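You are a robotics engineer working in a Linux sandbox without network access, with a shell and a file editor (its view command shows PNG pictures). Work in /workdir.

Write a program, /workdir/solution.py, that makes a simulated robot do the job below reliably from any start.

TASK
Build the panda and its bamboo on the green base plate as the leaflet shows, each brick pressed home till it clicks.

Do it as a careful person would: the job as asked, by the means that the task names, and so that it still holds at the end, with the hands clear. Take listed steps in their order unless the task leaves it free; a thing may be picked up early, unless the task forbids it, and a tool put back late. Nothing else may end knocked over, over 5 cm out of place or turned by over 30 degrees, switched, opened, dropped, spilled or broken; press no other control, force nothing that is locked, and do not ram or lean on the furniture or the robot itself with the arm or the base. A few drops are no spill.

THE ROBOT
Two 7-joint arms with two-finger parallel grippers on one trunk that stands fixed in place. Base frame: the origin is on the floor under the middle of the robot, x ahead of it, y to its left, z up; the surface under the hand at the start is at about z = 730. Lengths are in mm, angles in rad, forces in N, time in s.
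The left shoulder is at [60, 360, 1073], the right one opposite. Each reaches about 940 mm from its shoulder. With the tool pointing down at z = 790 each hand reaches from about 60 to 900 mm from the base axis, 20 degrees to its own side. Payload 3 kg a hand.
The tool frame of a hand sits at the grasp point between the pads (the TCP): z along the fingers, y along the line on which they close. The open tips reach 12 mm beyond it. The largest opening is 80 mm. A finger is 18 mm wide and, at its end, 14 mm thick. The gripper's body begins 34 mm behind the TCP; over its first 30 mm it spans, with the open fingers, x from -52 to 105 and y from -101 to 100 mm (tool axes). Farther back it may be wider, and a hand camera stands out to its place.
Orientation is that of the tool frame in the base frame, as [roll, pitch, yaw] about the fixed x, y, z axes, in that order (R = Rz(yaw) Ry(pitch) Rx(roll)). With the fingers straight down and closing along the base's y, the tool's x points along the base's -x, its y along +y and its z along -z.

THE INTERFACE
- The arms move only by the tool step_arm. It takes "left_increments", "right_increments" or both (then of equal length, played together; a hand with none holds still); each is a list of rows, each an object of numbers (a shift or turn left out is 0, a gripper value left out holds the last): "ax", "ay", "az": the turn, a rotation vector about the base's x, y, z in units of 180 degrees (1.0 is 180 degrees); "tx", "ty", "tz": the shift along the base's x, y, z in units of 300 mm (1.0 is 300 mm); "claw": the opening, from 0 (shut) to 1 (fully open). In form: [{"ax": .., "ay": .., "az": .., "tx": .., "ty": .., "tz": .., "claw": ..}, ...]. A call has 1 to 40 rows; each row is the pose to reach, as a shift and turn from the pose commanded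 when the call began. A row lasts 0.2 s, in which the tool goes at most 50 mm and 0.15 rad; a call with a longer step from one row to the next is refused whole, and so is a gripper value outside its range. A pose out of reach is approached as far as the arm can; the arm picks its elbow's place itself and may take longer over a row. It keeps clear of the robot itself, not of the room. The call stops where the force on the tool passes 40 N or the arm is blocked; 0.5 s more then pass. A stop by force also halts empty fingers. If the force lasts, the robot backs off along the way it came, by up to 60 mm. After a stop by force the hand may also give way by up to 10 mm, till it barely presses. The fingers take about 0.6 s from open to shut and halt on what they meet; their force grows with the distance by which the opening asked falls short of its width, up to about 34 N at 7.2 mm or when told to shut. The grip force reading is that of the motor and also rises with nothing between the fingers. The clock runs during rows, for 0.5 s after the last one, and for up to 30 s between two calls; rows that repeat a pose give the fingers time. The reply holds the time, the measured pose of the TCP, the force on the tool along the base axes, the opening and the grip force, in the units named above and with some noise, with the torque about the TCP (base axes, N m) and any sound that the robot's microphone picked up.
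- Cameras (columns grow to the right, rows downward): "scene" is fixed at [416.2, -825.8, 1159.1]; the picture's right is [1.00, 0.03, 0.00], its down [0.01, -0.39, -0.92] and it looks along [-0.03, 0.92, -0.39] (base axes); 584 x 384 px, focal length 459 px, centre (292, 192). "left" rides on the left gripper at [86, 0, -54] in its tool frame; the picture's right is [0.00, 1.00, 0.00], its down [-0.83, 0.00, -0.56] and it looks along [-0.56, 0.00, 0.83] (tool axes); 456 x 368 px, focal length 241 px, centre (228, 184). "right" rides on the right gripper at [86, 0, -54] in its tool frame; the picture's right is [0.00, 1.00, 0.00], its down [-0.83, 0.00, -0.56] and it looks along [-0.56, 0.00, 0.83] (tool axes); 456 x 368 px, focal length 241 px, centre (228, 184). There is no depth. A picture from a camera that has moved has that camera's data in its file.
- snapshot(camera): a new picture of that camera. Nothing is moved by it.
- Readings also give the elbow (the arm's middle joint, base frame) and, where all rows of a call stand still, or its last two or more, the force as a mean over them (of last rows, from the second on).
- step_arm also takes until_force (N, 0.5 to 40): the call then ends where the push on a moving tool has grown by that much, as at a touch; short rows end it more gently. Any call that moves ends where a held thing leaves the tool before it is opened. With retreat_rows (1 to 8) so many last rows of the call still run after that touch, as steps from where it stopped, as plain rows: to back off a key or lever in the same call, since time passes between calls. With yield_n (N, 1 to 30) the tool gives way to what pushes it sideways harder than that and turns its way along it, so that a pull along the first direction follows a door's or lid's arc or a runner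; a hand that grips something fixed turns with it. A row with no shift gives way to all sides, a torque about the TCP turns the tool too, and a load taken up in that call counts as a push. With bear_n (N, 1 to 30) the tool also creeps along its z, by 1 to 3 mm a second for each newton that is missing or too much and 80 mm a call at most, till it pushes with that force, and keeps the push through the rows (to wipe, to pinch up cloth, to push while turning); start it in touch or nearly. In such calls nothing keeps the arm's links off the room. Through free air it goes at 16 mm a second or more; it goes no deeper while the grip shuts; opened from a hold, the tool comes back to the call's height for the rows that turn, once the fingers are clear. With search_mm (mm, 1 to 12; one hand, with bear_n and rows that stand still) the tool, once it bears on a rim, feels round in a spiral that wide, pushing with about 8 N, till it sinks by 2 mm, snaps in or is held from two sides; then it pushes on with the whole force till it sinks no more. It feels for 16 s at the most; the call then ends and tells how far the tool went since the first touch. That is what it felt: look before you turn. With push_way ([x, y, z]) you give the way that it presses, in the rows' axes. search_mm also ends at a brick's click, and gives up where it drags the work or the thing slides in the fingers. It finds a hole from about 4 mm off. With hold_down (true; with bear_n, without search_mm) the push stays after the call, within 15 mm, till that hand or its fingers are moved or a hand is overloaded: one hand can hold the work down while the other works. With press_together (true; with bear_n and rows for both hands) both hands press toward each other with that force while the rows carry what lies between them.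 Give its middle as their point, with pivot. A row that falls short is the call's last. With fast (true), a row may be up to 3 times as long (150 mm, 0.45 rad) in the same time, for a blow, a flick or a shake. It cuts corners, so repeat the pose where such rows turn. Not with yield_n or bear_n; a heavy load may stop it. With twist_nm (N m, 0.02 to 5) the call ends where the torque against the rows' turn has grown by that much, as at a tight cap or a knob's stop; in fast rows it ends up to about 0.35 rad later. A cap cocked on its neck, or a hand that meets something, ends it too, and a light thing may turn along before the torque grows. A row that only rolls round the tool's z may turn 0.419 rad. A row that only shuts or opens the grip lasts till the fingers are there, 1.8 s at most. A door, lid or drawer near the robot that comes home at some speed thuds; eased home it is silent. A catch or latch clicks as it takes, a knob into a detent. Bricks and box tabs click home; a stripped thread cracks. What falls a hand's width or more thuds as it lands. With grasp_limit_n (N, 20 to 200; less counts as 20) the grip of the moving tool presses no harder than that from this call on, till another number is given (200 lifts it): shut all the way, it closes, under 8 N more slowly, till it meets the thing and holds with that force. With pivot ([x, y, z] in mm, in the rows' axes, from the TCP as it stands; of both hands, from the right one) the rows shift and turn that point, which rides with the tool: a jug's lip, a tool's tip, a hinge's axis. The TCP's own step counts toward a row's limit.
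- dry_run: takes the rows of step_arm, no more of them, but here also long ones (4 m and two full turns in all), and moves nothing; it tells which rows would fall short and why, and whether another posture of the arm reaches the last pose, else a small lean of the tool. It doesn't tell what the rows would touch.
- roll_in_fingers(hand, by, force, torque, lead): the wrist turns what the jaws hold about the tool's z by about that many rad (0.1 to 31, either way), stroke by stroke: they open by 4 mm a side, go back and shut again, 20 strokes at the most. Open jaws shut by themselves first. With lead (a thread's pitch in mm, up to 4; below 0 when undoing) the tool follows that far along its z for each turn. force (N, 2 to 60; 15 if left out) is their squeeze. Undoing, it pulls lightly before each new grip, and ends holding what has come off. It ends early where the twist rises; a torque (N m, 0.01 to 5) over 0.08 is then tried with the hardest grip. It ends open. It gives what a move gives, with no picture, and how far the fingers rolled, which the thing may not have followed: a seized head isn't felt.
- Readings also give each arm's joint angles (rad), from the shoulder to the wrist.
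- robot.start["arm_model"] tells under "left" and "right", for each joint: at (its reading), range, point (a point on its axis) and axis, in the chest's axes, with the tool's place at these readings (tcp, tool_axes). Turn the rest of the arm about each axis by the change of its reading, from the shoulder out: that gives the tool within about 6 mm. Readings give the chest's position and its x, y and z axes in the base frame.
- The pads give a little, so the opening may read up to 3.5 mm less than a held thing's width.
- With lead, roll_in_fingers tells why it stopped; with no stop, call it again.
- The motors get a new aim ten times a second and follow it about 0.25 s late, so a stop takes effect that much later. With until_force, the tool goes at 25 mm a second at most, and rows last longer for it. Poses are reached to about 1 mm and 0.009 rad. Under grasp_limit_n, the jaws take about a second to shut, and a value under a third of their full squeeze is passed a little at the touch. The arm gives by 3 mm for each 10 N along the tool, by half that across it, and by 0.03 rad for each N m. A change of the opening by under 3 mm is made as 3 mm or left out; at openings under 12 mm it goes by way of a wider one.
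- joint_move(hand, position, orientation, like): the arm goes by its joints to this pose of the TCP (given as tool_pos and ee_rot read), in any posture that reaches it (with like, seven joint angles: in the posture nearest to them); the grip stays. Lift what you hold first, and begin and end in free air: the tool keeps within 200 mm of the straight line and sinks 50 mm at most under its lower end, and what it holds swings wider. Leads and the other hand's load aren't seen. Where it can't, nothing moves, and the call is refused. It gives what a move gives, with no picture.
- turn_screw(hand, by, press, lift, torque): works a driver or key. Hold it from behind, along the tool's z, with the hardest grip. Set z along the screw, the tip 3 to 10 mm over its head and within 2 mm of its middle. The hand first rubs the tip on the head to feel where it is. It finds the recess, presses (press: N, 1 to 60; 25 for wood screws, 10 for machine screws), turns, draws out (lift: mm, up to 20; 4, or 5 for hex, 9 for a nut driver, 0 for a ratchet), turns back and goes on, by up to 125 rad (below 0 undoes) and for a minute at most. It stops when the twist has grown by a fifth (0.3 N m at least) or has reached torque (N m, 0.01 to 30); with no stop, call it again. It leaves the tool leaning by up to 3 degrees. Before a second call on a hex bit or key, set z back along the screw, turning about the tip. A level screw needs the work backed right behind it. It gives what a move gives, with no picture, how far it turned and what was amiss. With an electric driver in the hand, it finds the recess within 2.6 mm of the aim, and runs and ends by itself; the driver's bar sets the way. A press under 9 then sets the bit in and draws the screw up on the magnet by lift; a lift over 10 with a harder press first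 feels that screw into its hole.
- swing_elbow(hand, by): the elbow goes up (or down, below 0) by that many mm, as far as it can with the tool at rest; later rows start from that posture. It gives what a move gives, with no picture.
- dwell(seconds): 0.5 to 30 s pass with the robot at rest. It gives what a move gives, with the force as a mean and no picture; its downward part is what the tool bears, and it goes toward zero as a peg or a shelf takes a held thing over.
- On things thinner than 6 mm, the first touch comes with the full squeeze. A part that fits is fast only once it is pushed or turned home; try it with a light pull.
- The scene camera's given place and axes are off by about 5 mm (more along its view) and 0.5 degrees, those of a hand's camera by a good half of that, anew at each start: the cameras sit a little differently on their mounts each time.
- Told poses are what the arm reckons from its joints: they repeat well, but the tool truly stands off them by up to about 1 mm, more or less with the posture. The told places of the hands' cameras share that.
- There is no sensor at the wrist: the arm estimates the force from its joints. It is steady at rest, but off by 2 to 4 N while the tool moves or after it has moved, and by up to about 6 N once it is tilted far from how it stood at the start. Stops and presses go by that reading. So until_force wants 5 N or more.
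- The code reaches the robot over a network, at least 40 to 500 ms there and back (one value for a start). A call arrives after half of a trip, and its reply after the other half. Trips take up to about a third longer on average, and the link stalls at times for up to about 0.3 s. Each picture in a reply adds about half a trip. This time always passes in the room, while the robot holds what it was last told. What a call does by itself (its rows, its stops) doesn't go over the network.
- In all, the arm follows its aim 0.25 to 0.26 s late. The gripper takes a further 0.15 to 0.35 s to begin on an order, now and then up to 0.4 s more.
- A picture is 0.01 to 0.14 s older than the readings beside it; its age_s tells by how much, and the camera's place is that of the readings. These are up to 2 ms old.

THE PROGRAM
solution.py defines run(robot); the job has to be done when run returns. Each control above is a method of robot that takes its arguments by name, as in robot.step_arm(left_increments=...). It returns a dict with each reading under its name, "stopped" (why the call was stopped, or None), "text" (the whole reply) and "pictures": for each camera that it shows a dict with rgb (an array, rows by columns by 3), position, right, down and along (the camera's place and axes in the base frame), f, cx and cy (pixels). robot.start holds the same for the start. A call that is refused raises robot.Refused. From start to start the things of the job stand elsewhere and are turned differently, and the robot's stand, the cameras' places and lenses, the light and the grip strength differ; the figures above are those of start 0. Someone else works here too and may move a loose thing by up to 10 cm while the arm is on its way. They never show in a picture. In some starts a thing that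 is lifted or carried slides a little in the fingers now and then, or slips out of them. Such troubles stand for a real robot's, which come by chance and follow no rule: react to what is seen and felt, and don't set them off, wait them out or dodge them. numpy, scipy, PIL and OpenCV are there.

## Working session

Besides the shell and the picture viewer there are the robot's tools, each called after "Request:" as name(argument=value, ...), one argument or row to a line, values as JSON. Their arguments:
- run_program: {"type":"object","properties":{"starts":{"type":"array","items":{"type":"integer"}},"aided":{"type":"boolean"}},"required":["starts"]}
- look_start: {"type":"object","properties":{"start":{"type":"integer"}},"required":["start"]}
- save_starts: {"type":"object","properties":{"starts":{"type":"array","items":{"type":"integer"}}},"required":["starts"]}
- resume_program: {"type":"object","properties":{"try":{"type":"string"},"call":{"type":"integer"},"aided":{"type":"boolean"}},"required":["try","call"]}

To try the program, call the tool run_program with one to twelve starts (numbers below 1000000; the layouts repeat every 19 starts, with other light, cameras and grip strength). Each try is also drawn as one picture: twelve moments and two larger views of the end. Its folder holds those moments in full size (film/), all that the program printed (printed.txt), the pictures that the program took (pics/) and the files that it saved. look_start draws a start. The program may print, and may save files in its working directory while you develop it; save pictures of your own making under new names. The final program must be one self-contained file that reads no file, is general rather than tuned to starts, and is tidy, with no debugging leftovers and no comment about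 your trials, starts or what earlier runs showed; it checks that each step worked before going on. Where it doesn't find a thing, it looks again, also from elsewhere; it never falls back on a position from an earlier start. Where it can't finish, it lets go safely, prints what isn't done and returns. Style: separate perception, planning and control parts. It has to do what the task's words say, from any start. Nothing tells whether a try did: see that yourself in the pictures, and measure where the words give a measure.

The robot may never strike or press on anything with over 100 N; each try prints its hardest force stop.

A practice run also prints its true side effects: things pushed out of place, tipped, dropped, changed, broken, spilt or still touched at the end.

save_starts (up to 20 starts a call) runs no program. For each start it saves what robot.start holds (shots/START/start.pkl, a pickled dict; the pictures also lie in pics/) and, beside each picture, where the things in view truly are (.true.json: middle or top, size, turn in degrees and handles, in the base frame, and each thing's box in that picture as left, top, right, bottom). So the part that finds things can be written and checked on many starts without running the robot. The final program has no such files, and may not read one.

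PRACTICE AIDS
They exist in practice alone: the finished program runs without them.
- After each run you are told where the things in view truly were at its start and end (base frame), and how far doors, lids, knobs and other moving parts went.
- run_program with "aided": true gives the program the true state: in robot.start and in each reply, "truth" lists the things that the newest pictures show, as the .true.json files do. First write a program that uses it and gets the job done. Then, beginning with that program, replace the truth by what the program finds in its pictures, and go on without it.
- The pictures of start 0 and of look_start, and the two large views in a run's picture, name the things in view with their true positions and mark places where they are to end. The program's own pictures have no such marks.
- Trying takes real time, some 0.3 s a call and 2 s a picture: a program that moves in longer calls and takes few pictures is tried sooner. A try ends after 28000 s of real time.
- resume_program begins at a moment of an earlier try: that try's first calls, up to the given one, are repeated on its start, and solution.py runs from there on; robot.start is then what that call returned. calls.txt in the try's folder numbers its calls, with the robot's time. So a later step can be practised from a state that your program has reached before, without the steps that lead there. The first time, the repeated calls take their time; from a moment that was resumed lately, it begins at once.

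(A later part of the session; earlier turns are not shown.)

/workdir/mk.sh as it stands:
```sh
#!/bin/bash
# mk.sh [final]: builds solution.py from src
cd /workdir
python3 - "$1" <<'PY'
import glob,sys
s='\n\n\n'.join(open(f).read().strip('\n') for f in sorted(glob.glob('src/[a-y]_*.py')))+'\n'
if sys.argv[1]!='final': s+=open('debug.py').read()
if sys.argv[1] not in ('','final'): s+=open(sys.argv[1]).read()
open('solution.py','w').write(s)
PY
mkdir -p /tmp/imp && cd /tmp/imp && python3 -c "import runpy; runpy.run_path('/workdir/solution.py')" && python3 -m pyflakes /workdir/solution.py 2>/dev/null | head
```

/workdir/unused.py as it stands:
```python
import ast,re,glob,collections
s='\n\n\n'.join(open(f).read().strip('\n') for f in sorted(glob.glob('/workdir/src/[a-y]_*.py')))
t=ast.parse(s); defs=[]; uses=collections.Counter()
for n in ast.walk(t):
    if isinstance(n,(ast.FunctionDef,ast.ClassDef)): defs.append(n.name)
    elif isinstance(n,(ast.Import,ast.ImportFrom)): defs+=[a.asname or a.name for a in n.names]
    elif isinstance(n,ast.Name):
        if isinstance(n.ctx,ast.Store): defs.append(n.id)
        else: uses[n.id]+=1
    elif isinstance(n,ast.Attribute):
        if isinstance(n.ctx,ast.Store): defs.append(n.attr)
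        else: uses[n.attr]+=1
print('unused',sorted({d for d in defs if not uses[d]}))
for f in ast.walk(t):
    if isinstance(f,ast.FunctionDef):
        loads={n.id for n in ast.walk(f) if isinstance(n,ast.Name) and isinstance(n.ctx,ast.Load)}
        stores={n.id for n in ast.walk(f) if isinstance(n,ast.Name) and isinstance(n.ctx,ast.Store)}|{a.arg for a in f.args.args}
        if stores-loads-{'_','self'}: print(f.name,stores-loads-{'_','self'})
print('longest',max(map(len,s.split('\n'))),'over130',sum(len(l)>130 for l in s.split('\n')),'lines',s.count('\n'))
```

Request:
run_program(
  starts=[228,229,230,231,232,237,239,246,247,256,258,265],
)

```text
start 228: the program ran to its end; ended at 782 s after 518 calls; force stops 0; side effects: none; picture: runs/048_start228/film.png
truly, at the start (base frame, mm): green base plate middle [515.0, 54.0, 741.0], turned 80.0 degrees; white two-by-two brick middle [341.0, 533.0, 742.0], turned 34.0 degrees; black two-by-four brick middle [335.0, 52.0, 748.0], turned -112.0 degrees; black two-by-four brick middle [626.0, -9.0, 748.0], turned 160.0 degrees; white two-by-two building plate middle [651.0, 280.0, 739.0], turned 8.0 degrees; white two-by-two building plate middle [522.0, 477.0, 740.0], turned -57.0 degrees; white two-by-four brick middle [611.0, 463.0, 748.0], turned -60.0 degrees; black two-by-six brick middle [428.0, -160.0, 748.0], turned -89.0 degrees; white two-by-six brick middle [356.0, -230.0, 748.0], turned -91.0 degrees; white two-by-two brick middle [391.0, -334.0, 748.0], turned 122.0 degrees; black one-by-two brick middle [492.0, 410.0, 748.0], turned 35.0 degrees; black one-by-two brick middle [412.0, 199.0, 748.0], turned 119.0 degrees; white one-by-two brick middle [378.0, -141.0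, 748.0], turned 130.0 degrees; white one-by-two brick middle [300.0, 387.0, 748.0], turned 78.0 degrees; white two-by-six brick middle [613.0, -287.0, 748.0], turned 73.0 degrees; black two-by-two brick middle [288.0, -137.0, 748.0], turned 76.0 degrees
truly, at the end (base frame, mm): green base plate middle [506.0, 51.0, 741.0], turned 82.0 degrees; white two-by-two brick middle [486.0, 22.0, 831.0], turned -8.0 degrees; black two-by-four brick middle [506.0, 51.0, 754.0], turned 172.0 degrees; black two-by-four brick middle [497.0, -12.0, 754.0], turned 172.0 degrees; white two-by-two building plate middle [513.0, -15.0, 767.0], turned 172.0 degrees; white two-by-two building plate middle [522.0, 49.0, 767.0], turned -98.0 degrees; white two-by-four brick middle [486.0, 22.0, 773.0], turned -98.0 degrees; black two-by-six brick middle [486.0, 22.0, 793.0], turned -98.0 degrees; white two-by-six brick middle [486.0, 22.0, 812.0], turned -98.0 degrees; white two-by-two brick middle [486.0, 22.0, 754.0], turned 172.0 degrees; white two-by-six brick middle [485.0, 22.0, 850.0], turned 82.0 degrees; black two-by-two brick middle [481.0, -10.0, 869.0], turned 82.0 degrees; black two-by-two brick middle [490.0, 53.0, 869.0], turned -8.0 degrees; green two-by-two brick middle [531.0, 112.0, 754.0], turned 82.0 degrees; yellow two-by-two brick middle [531.0, 112.0, 773.0], turned 172.0 degrees; green two-by-two brick middle [531.0, 112.0, 793.0], turned -8.0 degrees

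start 229: the program ran to its end; ended at 859 s after 422 calls; force stops 1, the hardest at 40 N; side effects: none; picture: runs/048_start229/film.png
truly, at the start (base frame, mm): green base plate middle [483.0, 117.0, 741.0], turned -82.0 degrees; white two-by-two brick middle [560.0, 287.0, 748.0], turned -79.0 degrees; black two-by-four brick middle [651.0, 195.0, 748.0], turned 17.0 degrees; black two-by-four brick middle [404.0, -40.0, 748.0], turned 45.0 degrees; white two-by-two building plate middle [689.0, 73.0, 741.0], turned -130.0 degrees; white two-by-two building plate middle [351.0, 478.0, 740.0], turned 133.0 degrees; white two-by-four brick middle [660.0, 371.0, 748.0], turned -1.0 degrees; black two-by-six brick middle [556.0, -110.0, 748.0], turned 177.0 degrees; white two-by-six brick middle [481.0, -214.0, 748.0], turned 76.0 degrees; white two-by-two brick middle [509.0, -321.0, 748.0], turned -146.0 degrees; black one-by-two brick middle [355.0, 320.0, 748.0], turned 146.0 degrees; black one-by-two brick middle [390.0, 77.0, 748.0], turned 129.0 degrees; white one-by-two brick middle [339.0, -268.0, 748.0], turned 171.0 degrees; white one-by-two brick middle [380.0, 421.0, 748.0], turned -9.0 degrees; white two-by-six brick middle [648.0, -309.0, 748.0], turned -64.0 degrees; black two-by-two brick middle [610.0, 71.0, 748.0], turned 86.0 degrees
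truly, at the end (base frame, mm): green base plate middle [472.0, 119.0, 741.0], turned -81.0 degrees; black two-by-four brick middle [482.0, 55.0, 754.0], turned 9.0 degrees; white two-by-two building plate middle [498.0, 58.0, 767.0], turned -81.0 degrees; white two-by-two building plate middle [488.0, 121.0, 767.0], turned -171.0 degrees; white two-by-six brick middle [461.0, 85.0, 850.0], turned -81.0 degrees; black two-by-two brick middle [466.0, 53.0, 869.0], turned 99.0 degrees; black two-by-two brick middle [456.0, 116.0, 869.0], turned 99.0 degrees; green two-by-two brick middle [478.0, 184.0, 754.0], turned 99.0 degrees; yellow two-by-two brick middle [478.0, 184.0, 773.0], turned -171.0 degrees; green two-by-two brick middle [478.0, 184.0, 793.0], turned 99.0 degrees

start 230: the program ran to its end; ended at 782 s after 490 calls; force stops 0; side effects: none; picture: runs/048_start230/film.png
truly, at the start (base frame, mm): green base plate middle [526.0, 31.0, 741.0], turned -93.0 degrees; white two-by-two brick middle [600.0, 330.0, 748.0], turned -42.0 degrees; black two-by-four brick middle [397.0, 206.0, 748.0], turned 57.0 degrees; black two-by-four brick middle [672.0, 13.0, 748.0], turned -34.0 degrees; white two-by-two building plate middle [547.0, 198.0, 741.0], turned -107.0 degrees; white two-by-two building plate middle [420.0, 423.0, 741.0], turned -6.0 degrees; white two-by-four brick middle [661.0, 370.0, 748.0], turned 78.0 degrees; black two-by-six brick middle [418.0, -75.0, 748.0], turned 83.0 degrees; white two-by-six brick middle [456.0, -352.0, 748.0], turned 55.0 degrees; white two-by-two brick middle [545.0, -281.0, 748.0], turned 79.0 degrees; black one-by-two brick middle [461.0, 485.0, 742.0], turned -99.0 degrees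; black one-by-two brick middle [651.0, 117.0, 748.0], turned 58.0 degrees; white one-by-two brick middle [581.0, -186.0, 748.0], turned 133.0 degrees; white one-by-two brick middle [478.0, 370.0, 748.0], turned 161.0 degrees; white two-by-six brick middle [677.0, -386.0, 748.0], turned -7.0 degrees; black two-by-two brick middle [749.0, 19.0, 746.0], turned -73.0 degrees
truly, at the end (base frame, mm): green base plate middle [521.0, 41.0, 741.0], turned -93.0 degrees; black two-by-four brick middle [517.0, -23.0, 754.0], turned -3.0 degrees; white two-by-two building plate middle [533.0, -23.0, 767.0], turned -93.0 degrees; white two-by-two building plate middle [537.0, 40.0, 767.0], turned 87.0 degrees; black two-by-six brick middle [503.0, 10.0, 793.0], turned 87.0 degrees; white two-by-six brick middle [503.0, 10.0, 812.0], turned 87.0 degrees; white two-by-six brick middle [503.0, 10.0, 850.0], turned 87.0 degrees; black two-by-two brick middle [505.0, 42.0, 869.0], turned 87.0 degrees; black two-by-two brick middle [501.0, -22.0, 869.0], turned 87.0 degrees; green two-by-two brick middle [540.0, 104.0, 754.0], turned -93.0 degrees; yellow two-by-two brick middle [540.0, 104.0, 773.0], turned -93.0 degrees; green two-by-two brick middle [540.0, 104.0, 793.0], turned 177.0 degrees; yellow sock middle [605.0, 544.0, 755.0], its own corners (two of the hem, then the upper outer ends) [[626.0, 573.0, 737.0], [597.0, 496.0, 738.0], [611.0, 497.0, 746.0], [549.0, 519.0, 752.0]], the middle of its top edge [602.0, 571.0, 762.0], 31% lying open; yellow sock middle [611.0, 622.0, 753.0], its own corners (two of the hem, then the upper outer ends) [[680.0, 625.0, 740.0], [587.0, 651.0, 756.0], [593.0, 615.0, 736.0], [588.0, 574.0, 738.0]], the middle of its top edge [644.0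, 612.0, 767.0], 32% lying open; blue sock tray middle [610.0, 575.0, 750.0], turned 90.0 degrees
Setback: the fingers missed the brick.

start 231: the program ran to its end; ended at 791 s after 525 calls; force stops 1, the hardest at 40 N; side effects: none; picture: runs/048_start231/film.png
truly, at the start (base frame, mm): green base plate middle [484.0, -49.0, 741.0], turned 157.0 degrees; white two-by-two brick middle [411.0, 344.0, 748.0], turned -122.0 degrees; black two-by-four brick middle [457.0, 182.0, 748.0], turned 73.0 degrees; black two-by-four brick middle [718.0, -171.0, 748.0], turned 10.0 degrees; white two-by-two building plate middle [691.0, 160.0, 741.0], turned -124.0 degrees; white two-by-two building plate middle [402.0, 419.0, 741.0], turned -40.0 degrees; white two-by-four brick middle [680.0, 395.0, 748.0], turned -40.0 degrees; black two-by-six brick middle [413.0, -173.0, 748.0], turned -174.0 degrees; white two-by-six brick middle [594.0, -395.0, 748.0], turned 106.0 degrees; white two-by-two brick middle [433.0, -369.0, 748.0], turned -88.0 degrees; black one-by-two brick middle [535.0, 315.0, 748.0], turned -98.0 degrees; black one-by-two brick middle [449.0, 65.0, 748.0], turned -90.0 degrees; white one-by-two brick middle [638.0, 56.0, 748.0], turned -107.0 degrees; white one-by-two brick middle [577.0, 310.0, 748.0], turned -124.0 degrees; white two-by-six brick middle [690.0, -383.0, 748.0], turned 117.0 degrees; black two-by-two brick middle [720.0, 26.0, 748.0], turned -57.0 degrees
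truly, at the end (base frame, mm): green base plate middle [478.0, -47.0, 741.0], turned 157.0 degrees; white two-by-two brick middle [501.0, -75.0, 831.0], turned -113.0 degrees; black two-by-four brick middle [537.0, -72.0, 754.0], turned 67.0 degrees; white two-by-two building plate middle [543.0, -58.0, 767.0], turned 157.0 degrees; white two-by-two building plate middle [484.0, -32.0, 767.0], turned -23.0 degrees; white two-by-four brick middle [501.0, -74.0, 773.0], turned -23.0 degrees; black two-by-six brick middle [501.0, -75.0, 793.0], turned 157.0 degrees; white two-by-six brick middle [501.0, -75.0, 812.0], turned 157.0 degrees; white two-by-six brick middle [501.0, -75.0, 850.0], turned 157.0 degrees; black two-by-two brick middle [530.0, -88.0, 869.0], turned -113.0 degrees; black two-by-two brick middle [471.0, -62.0, 870.0], turned -113.0 degrees; green two-by-two brick middle [425.0, -7.0, 754.0], turned 157.0 degrees; yellow two-by-two brick middle [425.0, -7.0, 773.0], turned -113.0 degrees; green two-by-two brick middle [425.0, -7.0, 793.0], turned -23.0 degrees; yellow sock middle [605.0, 544.0, 755.0], its own corners (two of the hem, then the upper outer ends) [[627.0, 572.0, 737.0], [598.0, 496.0, 738.0], [611.0, 497.0, 746.0], [549.0, 519.0, 752.0]], the middle of its top edge [602.0, 570.0, 762.0], 31% lying open; yellow sock middle [611.0, 621.0, 753.0], its own corners (two of the hem, then the upper outer ends) [[681.0, 625.0, 740.0], [587.0, 651.0, 756.0], [593.0, 614.0, 736.0], [588.0, 574.0, 738.0]], the middle of its top edge [644.0, 612.0, 767.0], 32% lying open

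start 232: the program ran to its end; ended at 715 s after 456 calls; force stops 0; side effects: none; picture: runs/048_start232/film.png
truly, at the start (base frame, mm): green base plate middle [554.0, -77.0, 741.0], turned 103.0 degrees; white two-by-two brick middle [579.0, 445.0, 742.0], turned 88.0 degrees; black two-by-four brick middle [489.0, 117.0, 748.0], turned 7.0 degrees; black two-by-four brick middle [705.0, 43.0, 748.0], turned -41.0 degrees; white two-by-two building plate middle [617.0, 206.0, 741.0], turned -114.0 degrees; white two-by-two building plate middle [522.0, 301.0, 741.0], turned -168.0 degrees; white two-by-four brick middle [744.0, 380.0, 747.0], turned -96.0 degrees; black two-by-six brick middle [710.0, -153.0, 748.0], turned 92.0 degrees; white two-by-six brick middle [417.0, -260.0, 748.0], turned -19.0 degrees; white two-by-two brick middle [583.0, -389.0, 748.0], turned -132.0 degrees; black one-by-two brick middle [415.0, 397.0, 748.0], turned -45.0 degrees; black one-by-two brick middle [608.0, 128.0, 748.0], turned -55.0 degrees; white one-by-two brick middle [669.0, -56.0, 748.0], turned 46.0 degrees; white one-by-two brick middle [401.0, 291.0, 748.0], turned -2.0 degrees; white two-by-six brick middle [691.0, -341.0, 748.0], turned -14.0 degrees; black two-by-two brick middle [387.0, -60.0, 748.0], turned 114.0 degrees
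truly, at the end (base frame, mm): green base plate middle [545.0, -76.0, 741.0], turned 103.0 degrees; black two-by-four brick middle [545.0, -76.0, 754.0], turned 13.0 degrees; black two-by-four brick middle [560.0, -139.0, 754.0], turned 13.0 degrees; white two-by-two building plate middle [575.0, -135.0, 767.0], turned -77.0 degrees; white two-by-two building plate middle [561.0, -73.0, 767.0], turned -167.0 degrees; white two-by-four brick middle [537.0, -111.0, 773.0], turned -77.0 degrees; black two-by-six brick middle [537.0, -111.0, 792.0], turned 103.0 degrees; white two-by-six brick middle [537.0, -111.0, 812.0], turned -77.0 degrees; white two-by-two brick middle [537.0, -111.0, 754.0], turned -167.0 degrees; white one-by-two brick middle [528.0, -72.0, 831.0], turned 13.0 degrees; white two-by-six brick middle [537.0, -111.0, 850.0], turned 103.0 degrees; black two-by-two brick middle [544.0, -142.0, 869.0], turned -167.0 degrees; black two-by-two brick middle [529.0, -80.0, 869.0], turned 13.0 degrees; green two-by-two brick middle [546.0, -10.0, 754.0], turned 13.0 degrees; yellow two-by-two brick middle [546.0, -11.0, 773.0], turned 103.0 degrees; green two-by-two brick middle [546.0, -11.0, 793.0], turned 103.0 degrees

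start 237: the program ran to its end; ended at 759 s after 492 calls; force stops 0; side effects: none; picture: runs/048_start237/film.png
truly, at the start (base frame, mm): green base plate middle [409.0, -72.0, 741.0], turned -105.0 degrees; white two-by-two brick middle [462.0, 490.0, 745.0], turned -105.0 degrees; black two-by-four brick middle [488.0, 196.0, 748.0], turned 129.0 degrees; black two-by-four brick middle [294.0, 2.0, 748.0], turned -179.0 degrees; white two-by-two building plate middle [561.0, 221.0, 741.0], turned 2.0 degrees; white two-by-two building plate middle [391.0, 487.0, 739.0], turned -140.0 degrees; white two-by-four brick middle [531.0, 432.0, 748.0], turned -153.0 degrees; black two-by-six brick middle [589.0, -52.0, 748.0], turned -69.0 degrees; white two-by-six brick middle [319.0, -244.0, 748.0], turned 76.0 degrees; white two-by-two brick middle [382.0, -334.0, 748.0], turned -159.0 degrees; black one-by-two brick middle [247.0, 447.0, 748.0], turned 122.0 degrees; black one-by-two brick middle [539.0, 132.0, 748.0], turned -161.0 degrees; white one-by-two brick middle [520.0, -141.0, 748.0], turned 37.0 degrees; white one-by-two brick middle [268.0, 379.0, 748.0], turned -120.0 degrees; white two-by-six brick middle [530.0, -295.0, 748.0], turned -94.0 degrees; black two-by-two brick middle [546.0, 88.0, 748.0], turned 5.0 degrees
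truly, at the end (base frame, mm): green base plate middle [403.0, -64.0, 741.0], turned -106.0 degrees; white two-by-two brick middle [378.0, -90.0, 831.0], turned 164.0 degrees; black two-by-four brick middle [403.0, -64.0, 754.0], turned 164.0 degrees; black two-by-four brick middle [385.0, -126.0, 754.0], turned 164.0 degrees; white two-by-two building plate middle [400.0, -130.0, 767.0], turned 74.0 degrees; white two-by-two building plate middle [418.0, -69.0, 767.0], turned 164.0 degrees; white two-by-four brick middle [378.0, -90.0, 773.0], turned -106.0 degrees; black two-by-six brick middle [378.0, -90.0, 793.0], turned -106.0 degrees; white two-by-six brick middle [378.0, -90.0, 812.0], turned 74.0 degrees; white two-by-two brick middle [378.0, -90.0, 754.0], turned 164.0 degrees; black one-by-two brick middle [372.0, -114.0, 831.0], turned 163.0 degrees; white two-by-six brick middle [378.0, -90.0, 850.0], turned -106.0 degrees; black two-by-two brick middle [369.0, -121.0, 869.0], turned 74.0 degrees; black two-by-two brick middle [387.0, -60.0, 869.0], turned 164.0 degrees; green two-by-two brick middle [436.0, -8.0, 754.0], turned -107.0 degrees; yellow two-by-two brick middle [436.0, -8.0, 773.0], turned 163.0 degrees

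start 239: the program ran to its end; ended at 761 s after 493 calls; force stops 0; side effects: none; picture: runs/048_start239/film.png
truly, at the start (base frame, mm): green base plate middle [405.0, 86.0, 741.0], turned 91.0 degrees; white two-by-two brick middle [258.0, 516.0, 748.0], turned 55.0 degrees; black two-by-four brick middle [571.0, 181.0, 748.0], turned -6.0 degrees; black two-by-four brick middle [556.0, -2.0, 748.0], turned -106.0 degrees; white two-by-two building plate middle [492.0, 209.0, 741.0], turned -112.0 degrees; white two-by-two building plate middle [428.0, 376.0, 741.0], turned -65.0 degrees; white two-by-four brick middle [524.0, 500.0, 748.0], turned -30.0 degrees; black two-by-six brick middle [432.0, -62.0, 748.0], turned -116.0 degrees; white two-by-six brick middle [361.0, -209.0, 748.0], turned 178.0 degrees; white two-by-two brick middle [445.0, -279.0, 748.0], turned 20.0 degrees; black one-by-two brick middle [258.0, 422.0, 748.0], turned -73.0 degrees; black one-by-two brick middle [296.0, 86.0, 748.0], turned -14.0 degrees; white one-by-two brick middle [293.0, 201.0, 748.0], turned -137.0 degrees; white one-by-two brick middle [240.0, 383.0, 748.0], turned 180.0 degrees; white two-by-six brick middle [539.0, -243.0, 748.0], turned 157.0 degrees; black two-by-two brick middle [601.0, 75.0, 746.0], turned -56.0 degrees
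truly, at the end (base frame, mm): green base plate middle [400.0, 80.0, 741.0], turned 92.0 degrees; white two-by-two brick middle [385.0, 48.0, 831.0], turned 92.0 degrees; black two-by-four brick middle [400.0, 80.0, 754.0], turned 2.0 degrees; black two-by-four brick middle [402.0, 16.0, 754.0], turned 2.0 degrees; white two-by-two building plate middle [418.0, 17.0, 767.0], turned -88.0 degrees; white two-by-two building plate middle [416.0, 81.0, 767.0], turned -88.0 degrees; white two-by-four brick middle [385.0, 48.0, 773.0], turned -88.0 degrees; black two-by-six brick middle [385.0, 48.0, 792.0], turned -88.0 degrees; white two-by-six brick middle [385.0, 48.0, 812.0], turned 92.0 degrees; white two-by-six brick middle [385.0, 48.0, 850.0], turned 92.0 degrees; black two-by-two brick middle [384.0, 80.0, 869.0], turned -88.0 degrees; black two-by-two brick middle [386.0, 16.0, 869.0], turned -88.0 degrees; green two-by-two brick middle [414.0, 145.0, 793.0], turned -179.0 degrees; yellow two-by-two brick middle [414.0, 145.0, 773.0], turned -179.0 degrees; green two-by-two brick middle [414.0, 145.0, 754.0], turned -89.0 degrees; yellow sock middle [455.0, 644.0, 755.0], its own corners (two of the hem, then the upper outer ends) [[477.0, 672.0, 737.0], [448.0, 596.0, 738.0], [461.0, 597.0, 746.0], [399.0, 619.0, 752.0]], the middle of its top edge [452.0, 670.0, 762.0], 31% lying open

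start 246: the program ran to its end; ended at 950 s after 607 calls; force stops 0; side effects: none; picture: runs/048_start246/film.png
truly, at the start (base frame, mm): green base plate middle [397.0, 105.0, 741.0], turned 151.0 degrees; white two-by-two brick middle [299.0, 423.0, 748.0], turned 85.0 degrees; black two-by-four brick middle [537.0, 269.0, 748.0], turned 32.0 degrees; black two-by-four brick middle [447.0, -19.0, 748.0], turned 147.0 degrees; white two-by-two building plate middle [371.0, 324.0, 741.0], turned 69.0 degrees; white two-by-two building plate middle [436.0, 342.0, 741.0], turned -162.0 degrees; white two-by-four brick middle [638.0, 385.0, 748.0], turned -88.0 degrees; black two-by-six brick middle [554.0, 90.0, 748.0], turned -61.0 degrees; white two-by-six brick middle [528.0, -304.0, 748.0], turned -168.0 degrees; black one-by-two brick middle [527.0, 520.0, 748.0], turned -109.0 degrees; black one-by-two brick middle [415.0, 223.0, 748.0], turned -111.0 degrees; white one-by-two brick middle [449.0, -142.0, 748.0], turned 7.0 degrees; white one-by-two brick middle [463.0, 510.0, 748.0], turned 146.0 degrees; white two-by-six brick middle [628.0, -285.0, 748.0], turned -86.0 degrees; black two-by-two brick middle [293.0, -44.0, 748.0], turned 178.0 degrees; black two-by-two brick middle [497.0, 460.0, 748.0], turned -2.0 degrees
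truly, at the end (base frame, mm): green base plate middle [393.0, 114.0, 741.0], turned 149.0 degrees; white two-by-two brick middle [374.0, 144.0, 831.0], turned 59.0 degrees; black two-by-four brick middle [393.0, 114.0, 754.0], turned 59.0 degrees; black two-by-four brick middle [338.0, 147.0, 754.0], turned -121.0 degrees; white two-by-two building plate middle [330.0, 133.0, 767.0], turned -31.0 degrees; white two-by-two building plate middle [384.0, 100.0, 767.0], turned -121.0 degrees; white two-by-four brick middle [373.0, 144.0, 773.0], turned -31.0 degrees; black two-by-six brick middle [373.0, 144.0, 792.0], turned -31.0 degrees; white two-by-six brick middle [373.0, 144.0, 812.0], turned -31.0 degrees; white two-by-six brick middle [374.0, 144.0, 850.0], turned -31.0 degrees; black two-by-two brick middle [346.0, 161.0, 869.0], turned 149.0 degrees; black two-by-two brick middle [401.0, 128.0, 870.0], turned 59.0 degrees; yellow two-by-two brick middle [439.0, 67.0, 773.0], turned 149.0 degrees; green two-by-two brick middle [439.0, 67.0, 792.0], turned 149.0 degrees; yellow sock middle [505.0, 644.0, 755.0], its own corners (two of the hem, then the upper outer ends) [[526.0, 672.0, 737.0], [497.0, 596.0, 738.0], [511.0, 597.0, 746.0], [449.0, 619.0, 752.0]], the middle of its top edge [502.0, 671.0, 762.0], 31% lying open; blue sock tray middle [510.0, 675.0, 750.0], turned 90.0 degrees

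start 247: the program ran to its end; ended at 740 s after 466 calls; force stops 0; side effects: none; picture: runs/048_start247/film.png
truly, at the start (base frame, mm): green base plate middle [515.0, 54.0, 741.0], turned 80.0 degrees; white two-by-two brick middle [341.0, 533.0, 742.0], turned 34.0 degrees; black two-by-four brick middle [335.0, 52.0, 748.0], turned -112.0 degrees; black two-by-four brick middle [626.0, -9.0, 748.0], turned 160.0 degrees; white two-by-two building plate middle [651.0, 280.0, 739.0], turned 8.0 degrees; white two-by-two building plate middle [522.0, 477.0, 740.0], turned -57.0 degrees; white two-by-four brick middle [611.0, 463.0, 748.0], turned -60.0 degrees; black two-by-six brick middle [427.0, -160.0, 748.0], turned -89.0 degrees; white two-by-six brick middle [356.0, -230.0, 748.0], turned -91.0 degrees; white two-by-two brick middle [391.0, -334.0, 748.0], turned 122.0 degrees; black one-by-two brick middle [492.0, 410.0, 748.0], turned 35.0 degrees; black one-by-two brick middle [412.0, 199.0, 748.0], turned 119.0 degrees; white one-by-two brick middle [378.0, -141.0, 748.0], turned 130.0 degrees; white one-by-two brick middle [300.0, 387.0, 748.0], turned 78.0 degrees; white two-by-six brick middle [613.0, -287.0, 748.0], turned 73.0 degrees; black two-by-two brick middle [288.0, -137.0, 748.0], turned 76.0 degrees
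truly, at the end (base frame, mm): green base plate middle [504.0, 53.0, 741.0], turned 82.0 degrees; black two-by-four brick middle [496.0, -11.0, 754.0], turned 172.0 degrees; white two-by-two building plate middle [512.0, -13.0, 767.0], turned -8.0 degrees; white two-by-two building plate middle [520.0, 50.0, 767.0], turned 172.0 degrees; white two-by-six brick middle [484.0, 23.0, 850.0], turned 82.0 degrees; black two-by-two brick middle [479.0, -8.0, 870.0], turned 82.0 degrees; black two-by-two brick middle [488.0, 55.0, 869.0], turned -8.0 degrees; green two-by-two brick middle [529.0, 114.0, 754.0], turned 82.0 degrees; yellow two-by-two brick middle [529.0, 114.0, 773.0], turned 172.0 degrees; green two-by-two brick middle [529.0, 114.0, 793.0], turned -8.0 degrees; blue sock tray middle [510.0, 625.0, 750.0], turned 90.0 degrees; yellow sock middle [511.0, 671.0, 753.0], its own corners (two of the hem, then the upper outer ends) [[581.0, 675.0, 740.0], [487.0, 701.0, 756.0], [493.0, 664.0, 736.0], [488.0, 624.0, 738.0]], the middle of its top edge [544.0, 662.0, 767.0], 32% lying open

start 256: the program ran to its end; ended at 727 s after 412 calls; force stops 0; side effects: none; picture: runs/048_start256/film.png
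truly, at the start (base frame, mm): green base plate middle [409.0, -72.0, 741.0], turned -105.0 degrees; white two-by-two brick middle [462.0, 489.0, 745.0], turned -105.0 degrees; black two-by-four brick middle [488.0, 196.0, 748.0], turned 129.0 degrees; black two-by-four brick middle [294.0, 2.0, 748.0], turned -179.0 degrees; white two-by-two building plate middle [561.0, 221.0, 741.0], turned 2.0 degrees; white two-by-two building plate middle [391.0, 487.0, 739.0], turned -140.0 degrees; white two-by-four brick middle [531.0, 432.0, 748.0], turned -153.0 degrees; black two-by-six brick middle [589.0, -52.0, 748.0], turned -69.0 degrees; white two-by-six brick middle [319.0, -244.0, 748.0], turned 76.0 degrees; white two-by-two brick middle [382.0, -334.0, 748.0], turned -159.0 degrees; black one-by-two brick middle [247.0, 447.0, 748.0], turned 122.0 degrees; black one-by-two brick middle [539.0, 132.0, 748.0], turned -161.0 degrees; white one-by-two brick middle [520.0, -141.0, 748.0], turned 37.0 degrees; white one-by-two brick middle [268.0, 379.0, 748.0], turned -120.0 degrees; white two-by-six brick middle [530.0, -295.0, 748.0], turned -94.0 degrees; black two-by-two brick middle [546.0, 88.0, 748.0], turned 5.0 degrees
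truly, at the end (base frame, mm): green base plate middle [401.0, -54.0, 741.0], turned -106.0 degrees; white two-by-two brick middle [376.0, -80.0, 831.0], turned 164.0 degrees; black two-by-four brick middle [401.0, -54.0, 754.0], turned 164.0 degrees; black two-by-four brick middle [383.0, -115.0, 754.0], turned 164.0 degrees; white two-by-two building plate middle [398.0, -120.0, 767.0], turned 74.0 degrees; white two-by-two building plate middle [416.0, -58.0, 767.0], turned 164.0 degrees; white two-by-four brick middle [376.0, -80.0, 773.0], turned -106.0 degrees; black two-by-six brick middle [376.0, -80.0, 793.0], turned -106.0 degrees; white two-by-six brick middle [376.0, -80.0, 812.0], turned 74.0 degrees; white two-by-two brick middle [376.0, -80.0, 754.0], turned 164.0 degrees; white one-by-two brick middle [366.0, -119.0, 831.0], turned -16.0 degrees; white two-by-six brick middle [377.0, -80.0, 850.0], turned -106.0 degrees; black two-by-two brick middle [368.0, -111.0, 869.0], turned 74.0 degrees; black two-by-two brick middle [385.0, -49.0, 869.0], turned 164.0 degrees; green two-by-two brick middle [433.0, 3.0, 754.0], turned 164.0 degrees; yellow two-by-two brick middle [433.0, 3.0, 773.0], turned 164.0 degrees

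start 258: the program ran to its end; ended at 827 s after 553 calls; force stops 1, the hardest at 40 N; side effects: none; picture: runs/048_start258/film.png
truly, at the start (base frame, mm): green base plate middle [405.0, 86.0, 741.0], turned 91.0 degrees; white two-by-two brick middle [258.0, 516.0, 748.0], turned 55.0 degrees; black two-by-four brick middle [571.0, 181.0, 748.0], turned -6.0 degrees; black two-by-four brick middle [556.0, -2.0, 748.0], turned -106.0 degrees; white two-by-two building plate middle [492.0, 209.0, 741.0], turned -112.0 degrees; white two-by-two building plate middle [428.0, 376.0, 741.0], turned -65.0 degrees; white two-by-four brick middle [524.0, 500.0, 748.0], turned -29.0 degrees; black two-by-six brick middle [432.0, -62.0, 748.0], turned -116.0 degrees; white two-by-six brick middle [361.0, -209.0, 748.0], turned 178.0 degrees; white two-by-two brick middle [445.0, -279.0, 748.0], turned 20.0 degrees; black one-by-two brick middle [258.0, 422.0, 748.0], turned -73.0 degrees; white one-by-two brick middle [293.0, 201.0, 748.0], turned -137.0 degrees; white one-by-two brick middle [240.0, 383.0, 748.0], turned 180.0 degrees; white two-by-six brick middle [539.0, -243.0, 748.0], turned 157.0 degrees; black two-by-two brick middle [601.0, 75.0, 746.0], turned -56.0 degrees; black two-by-two brick middle [451.0, 504.0, 748.0], turned -33.0 degrees
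truly, at the end (base frame, mm): green base plate middle [395.0, 102.0, 741.0], turned 93.0 degrees; white two-by-two brick middle [381.0, 69.0, 831.0], turned 93.0 degrees; black two-by-four brick middle [395.0, 102.0, 754.0], turned 3.0 degrees; black two-by-four brick middle [398.0, 38.0, 754.0], turned 3.0 degrees; white two-by-two building plate middle [414.0, 39.0, 767.0], turned -87.0 degrees; white two-by-two building plate middle [411.0, 103.0, 767.0], turned -87.0 degrees; white two-by-four brick middle [380.0, 69.0, 773.0], turned -87.0 degrees; black two-by-six brick middle [380.0, 69.0, 793.0], turned -87.0 degrees; white two-by-six brick middle [381.0, 69.0, 812.0], turned 93.0 degrees; white two-by-two brick middle [380.0, 69.0, 754.0], turned 3.0 degrees; black one-by-two brick middle [382.0, 45.0, 831.0], turned -177.0 degrees; black one-by-two brick middle [380.0, 93.0, 831.0], turned 3.0 degrees; white one-by-two brick middle [383.0, 29.0, 831.0], turned -177.0 degrees; white one-by-two brick middle [379.0, 109.0, 831.0], turned -177.0 degrees; white two-by-six brick middle [381.0, 69.0, 850.0], turned 93.0 degrees; black two-by-two brick middle [380.0, 101.0, 869.0], turned -87.0 degrees

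start 265: the program ran to its end; ended at 854 s after 541 calls; force stops 0; side effects: none; picture: runs/048_start265/film.png
truly, at the start (base frame, mm): green base plate middle [397.0, 105.0, 741.0], turned 151.0 degrees; white two-by-two brick middle [299.0, 423.0, 748.0], turned 85.0 degrees; black two-by-four brick middle [537.0, 269.0, 748.0], turned 32.0 degrees; black two-by-four brick middle [447.0, -19.0, 748.0], turned 147.0 degrees; white two-by-two building plate middle [371.0, 324.0, 741.0], turned 69.0 degrees; white two-by-two building plate middle [436.0, 342.0, 741.0], turned -163.0 degrees; white two-by-four brick middle [638.0, 385.0, 748.0], turned -88.0 degrees; black two-by-six brick middle [554.0, 90.0, 748.0], turned -61.0 degrees; white two-by-six brick middle [528.0, -304.0, 748.0], turned -168.0 degrees; white two-by-two brick middle [319.0, -164.0, 748.0], turned -97.0 degrees; black one-by-two brick middle [527.0, 520.0, 748.0], turned -109.0 degrees; black one-by-two brick middle [415.0, 223.0, 748.0], turned -111.0 degrees; white one-by-two brick middle [449.0, -142.0, 748.0], turned 7.0 degrees; white one-by-two brick middle [463.0, 510.0, 748.0], turned 146.0 degrees; white two-by-six brick middle [628.0, -285.0, 748.0], turned -86.0 degrees; black two-by-two brick middle [293.0, -44.0, 748.0], turned 178.0 degrees
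truly, at the end (base frame, mm): green base plate middle [397.0, 110.0, 741.0], turned 152.0 degrees; black two-by-four brick middle [397.0, 110.0, 754.0], turned 63.0 degrees; black two-by-four brick middle [340.0, 139.0, 754.0], turned -118.0 degrees; white two-by-two building plate middle [333.0, 125.0, 767.0], turned 63.0 degrees; white two-by-two building plate middle [389.0, 95.0, 767.0], turned -117.0 degrees; white two-by-four brick middle [376.0, 139.0, 773.0], turned -28.0 degrees; black two-by-six brick middle [376.0, 139.0, 792.0], turned -28.0 degrees; white two-by-six brick middle [376.0, 138.0, 812.0], turned -28.0 degrees; white two-by-six brick middle [376.0, 138.0, 850.0], turned -28.0 degrees; black two-by-two brick middle [347.0, 153.0, 869.0], turned 152.0 degrees; black two-by-two brick middle [404.0, 124.0, 869.0], turned -27.0 degrees; yellow two-by-two brick middle [446.0, 66.0, 773.0], turned 152.0 degrees; green two-by-two brick middle [446.0, 66.0, 793.0], turned 153.0 degrees; yellow sock middle [505.0, 644.0, 755.0], its own corners (two of the hem, then the upper outer ends) [[527.0, 672.0, 737.0], [498.0, 596.0, 738.0], [511.0, 597.0, 746.0], [449.0, 619.0, 752.0]], the middle of its top edge [502.0, 670.0, 762.0], 31% lying open; blue sock tray middle [510.0, 675.0, 750.0], turned 90.0 degrees; yellow sock middle [511.0, 721.0, 753.0], its own corners (two of the hem, then the upper outer ends) [[581.0, 725.0, 740.0], [487.0, 751.0, 756.0], [493.0, 714.0, 736.0], [488.0, 674.0, 738.0]], the middle of its top edge [544.0, 712.0, 767.0], 32% lying open
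```

```bash
cd /workdir && ./st 048 2>&1 | tail -30; ./net 048 2>&1 | tail -20; grep -h -E "REACH|SHORT|STOP" runs/048*/log.txt | head -50
```

```text
17 O2x2 L p(1.2 1 4) POP HANGT p(1.2 0.6 1.8) CLICK, CLICK k[17]-0.3 38s
18 G2x2 R POP CLICK, POP, CLICK p(0 -0.2 3.9) HANGF p(-0.4 0.3 4.4) HANGF p(1.8 0.3 4.7) HANGF p(1 1.1 4.7) HANGF CLICK p(0.8 -0.9 0.7) LEAN[-0 0.2] 71s
19 E2x2
048_start247
12 W1x2 L slid(0.9 -0.8 34) p(-0.6 -0.2 3.8) HANGF p(-1.6 0.6 3.5) HANGF p(0.3 0.3 -0.5) CLICK k[12]-0.2 52s
15 B2x2 R p(0.2 -0 3.8) HANGF p(-0.7 0.5 4.1) HANGF p(0.7 0.1 4.1) HANGF CLICK p(-0.3 0.2 0.3) 50s
16 G2x2 L p(-0.2 1 4.1) HANGF p(-0.8 0.4 4.4) HANGF p(2.1 -0.2 4.4) HANGF CLICK p(0.5 -0.1 0.2) 57s
18 G2x2 L slid(0.6 1.6 0.1) CLICK p(0.6 0.3 0.8) LEAN[0.2 0.1] 26s
19 E2x2
048_start256
 0 W2x2 R p(0.7 0.1 3.2) HANGF p(-1.4 -0.5 4.2) HANGF CLICK p(0.3 0.7 -0.1) 67s
10 B1x2 L LEAN[0.8 -0] CLICK p(0.3 0.2 0) 28s
18 G2x2 L slid(0.7 3 0.1) p(0.6 -0.4 4.4) HANGF CLICK p(0.3 -0.2 0.5) LEAN[0.1 0] 35s
19 E2x2
048_start258
 0 W2x2 R slid(-0.1 1.5 0.1) p(0.9 -0.4 4.3) HANGF p(-0.9 -0.2 3.6) HANGF p(0.7 -0.7 4.1) HANGF CLICK p(0.3 1.4 -0.3) 70s
 4 W2x2p L slid(-0.1 -2.9 0) down L p(0.5 -0.1 0.4) CLICK k[4]-0.1 50s
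 9 B1x2 L p(0.6 1 3.3) HANGF p(-1.4 -0.9 3.7) HANGF CLICK p(2.5 0.5 -0.1) 42s
14 B2x2 L p(-0.3 0.6 3.2) HANGF p(-1.2 0.5 4) HANGF CLICK p(1 -0.3 -0.3) 38s
15 B2x2 L-reloc down L p(0.5 0.3 4) HANGF p(-0.5 0.3 4) HANGF p(0.4 0.4 4) HANGF p(0 1.4 4.1) HANGF p(0.6 -0.3 4.2) HANGF CLICK p(-0.4 0.2 0.1) 70s
17 O2x2 L p(-0.4 -0.2 4.5) HANGF p(-1.8 -1 4.4) HANGF CLICK p(0.7 -0.1 0.1) 33s
18 G2x2 R-reloc down L p(0.3 0.4 3.8) HANGT POP p(-0.4 0.4 2.5) CLICK CLICK k[18]-0.5 LEAN[0 -0.1] 66s
19 E2x2
048_start265
11 W1x2 L p(-0.5 0.1 4.9) HANGF p(-1.2 -0.3 4.6) HANGF CLICK p(1.1 -0.1 1) 40s
14 B2x2 R p(0.3 0.5 3.8) HANGF p(-0.5 0.7 4.5) HANGF p(0.6 0.3 4.2) HANGF CLICK p(-0.1 0.6 0.6) 44s
16 G2x2 L p(-0.6 0.1 4.1) HANGF p(-0.6 0 4.3) HANGF CLICK p(0.8 -0.2 -0.2) 37s
17 O2x2 L p(-0.5 -0.5 5) HANGF p(-1.1 -0.5 5) HANGF p(0.8 0.1 4.4) HANGT p(1.4 0.3 2.5) CLICK k[17]-0.2 55s
18 G2x2 R p(-0 1.3 4.6) HANGF p(-1.2 0.9 4.6) HANGF p(0.9 0.3 4.6) HANGF p(-0.4 1.4 4.4) HANGF CLICK p(0.6 -0.3 0.5) LEAN[-0 -0] 75s
19 E2x2
048_start228 . . . . . . . . . . . . . . . . . . . . pops 0
048_start229 . . . . . . . . . . . . . . . . . . . . pops 0
048_start230 . . . . . . . . . . . . . . . . . . . . pops 1
048_start231 . . . . . . . . . . . . . . . . . . . . pops 0
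048_start232 . . . . . . . . . . . . . . . . . . . . pops 0
048_start237 . . . . . . . . . . . . . . . . . . . . pops 0
048_start239 . . . . . . . . . . . . . . . . . . . . pops 0
048_start246 . . . . -1 -1 -1 -1 -1 -1 -1 -1 -1 -1 -1 -1 -1 -1 -1 -1 pops 5
048_start247 . . . . . . . . . . . . . . . . . . . . pops 0
048_start256 . . . . . . . . . . . . . . . . . . . . pops 0
048_start258 . . . . . . . . . . . . . . . . . . . . pops 1
048_start265 . . . . . . . . . . . . . . . . . . . . pops 0
 206.0    STOP stopped in row 14 (left hand): the force on the tool passed its limit at 40 N (the readings are from after the stop); the commanded pose is now the measured one
 611.5    STOP stopped in row 1 (left hand): the force on the tool passed its limit at 40 N (the readings are from after the stop); the commanded pose is now the measured one
 590.7    STOP stopped in row 13 (left hand): the force on the tool passed its limit at 40 N (the readings are from after the stop); the commanded pose is now the measured one
```

```bash
cd /workdir && ./mk.sh final && python3 unused.py; wc solution.py; cp solution.py /tmp/final_048.py; ls src; wc src/*
```

```text
unused ['_', 'run']
longest 137 over130 10 lines 2550
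  2551  15752 131691 solution.py
a_model.py
b_edges.py
c_colour.py
d_table.py
e_locate.py
h_path.py
i_grips.py
m_arm.py
n_scout.py
o_builder.py
   203    904   7096 src/a_model.py
   308   2114  16851 src/b_edges.py
   151    955   8013 src/c_colour.py
   122    712   6728 src/d_table.py
   325   2134  18038 src/e_locate.py
   189   1279  10116 src/h_path.py
   387   2849  21519 src/i_grips.py
   173   1012   8996 src/m_arm.py
   229   1272  11744 src/n_scout.py
   452   2521  22578 src/o_builder.py
  2539  15752 131679 total
```

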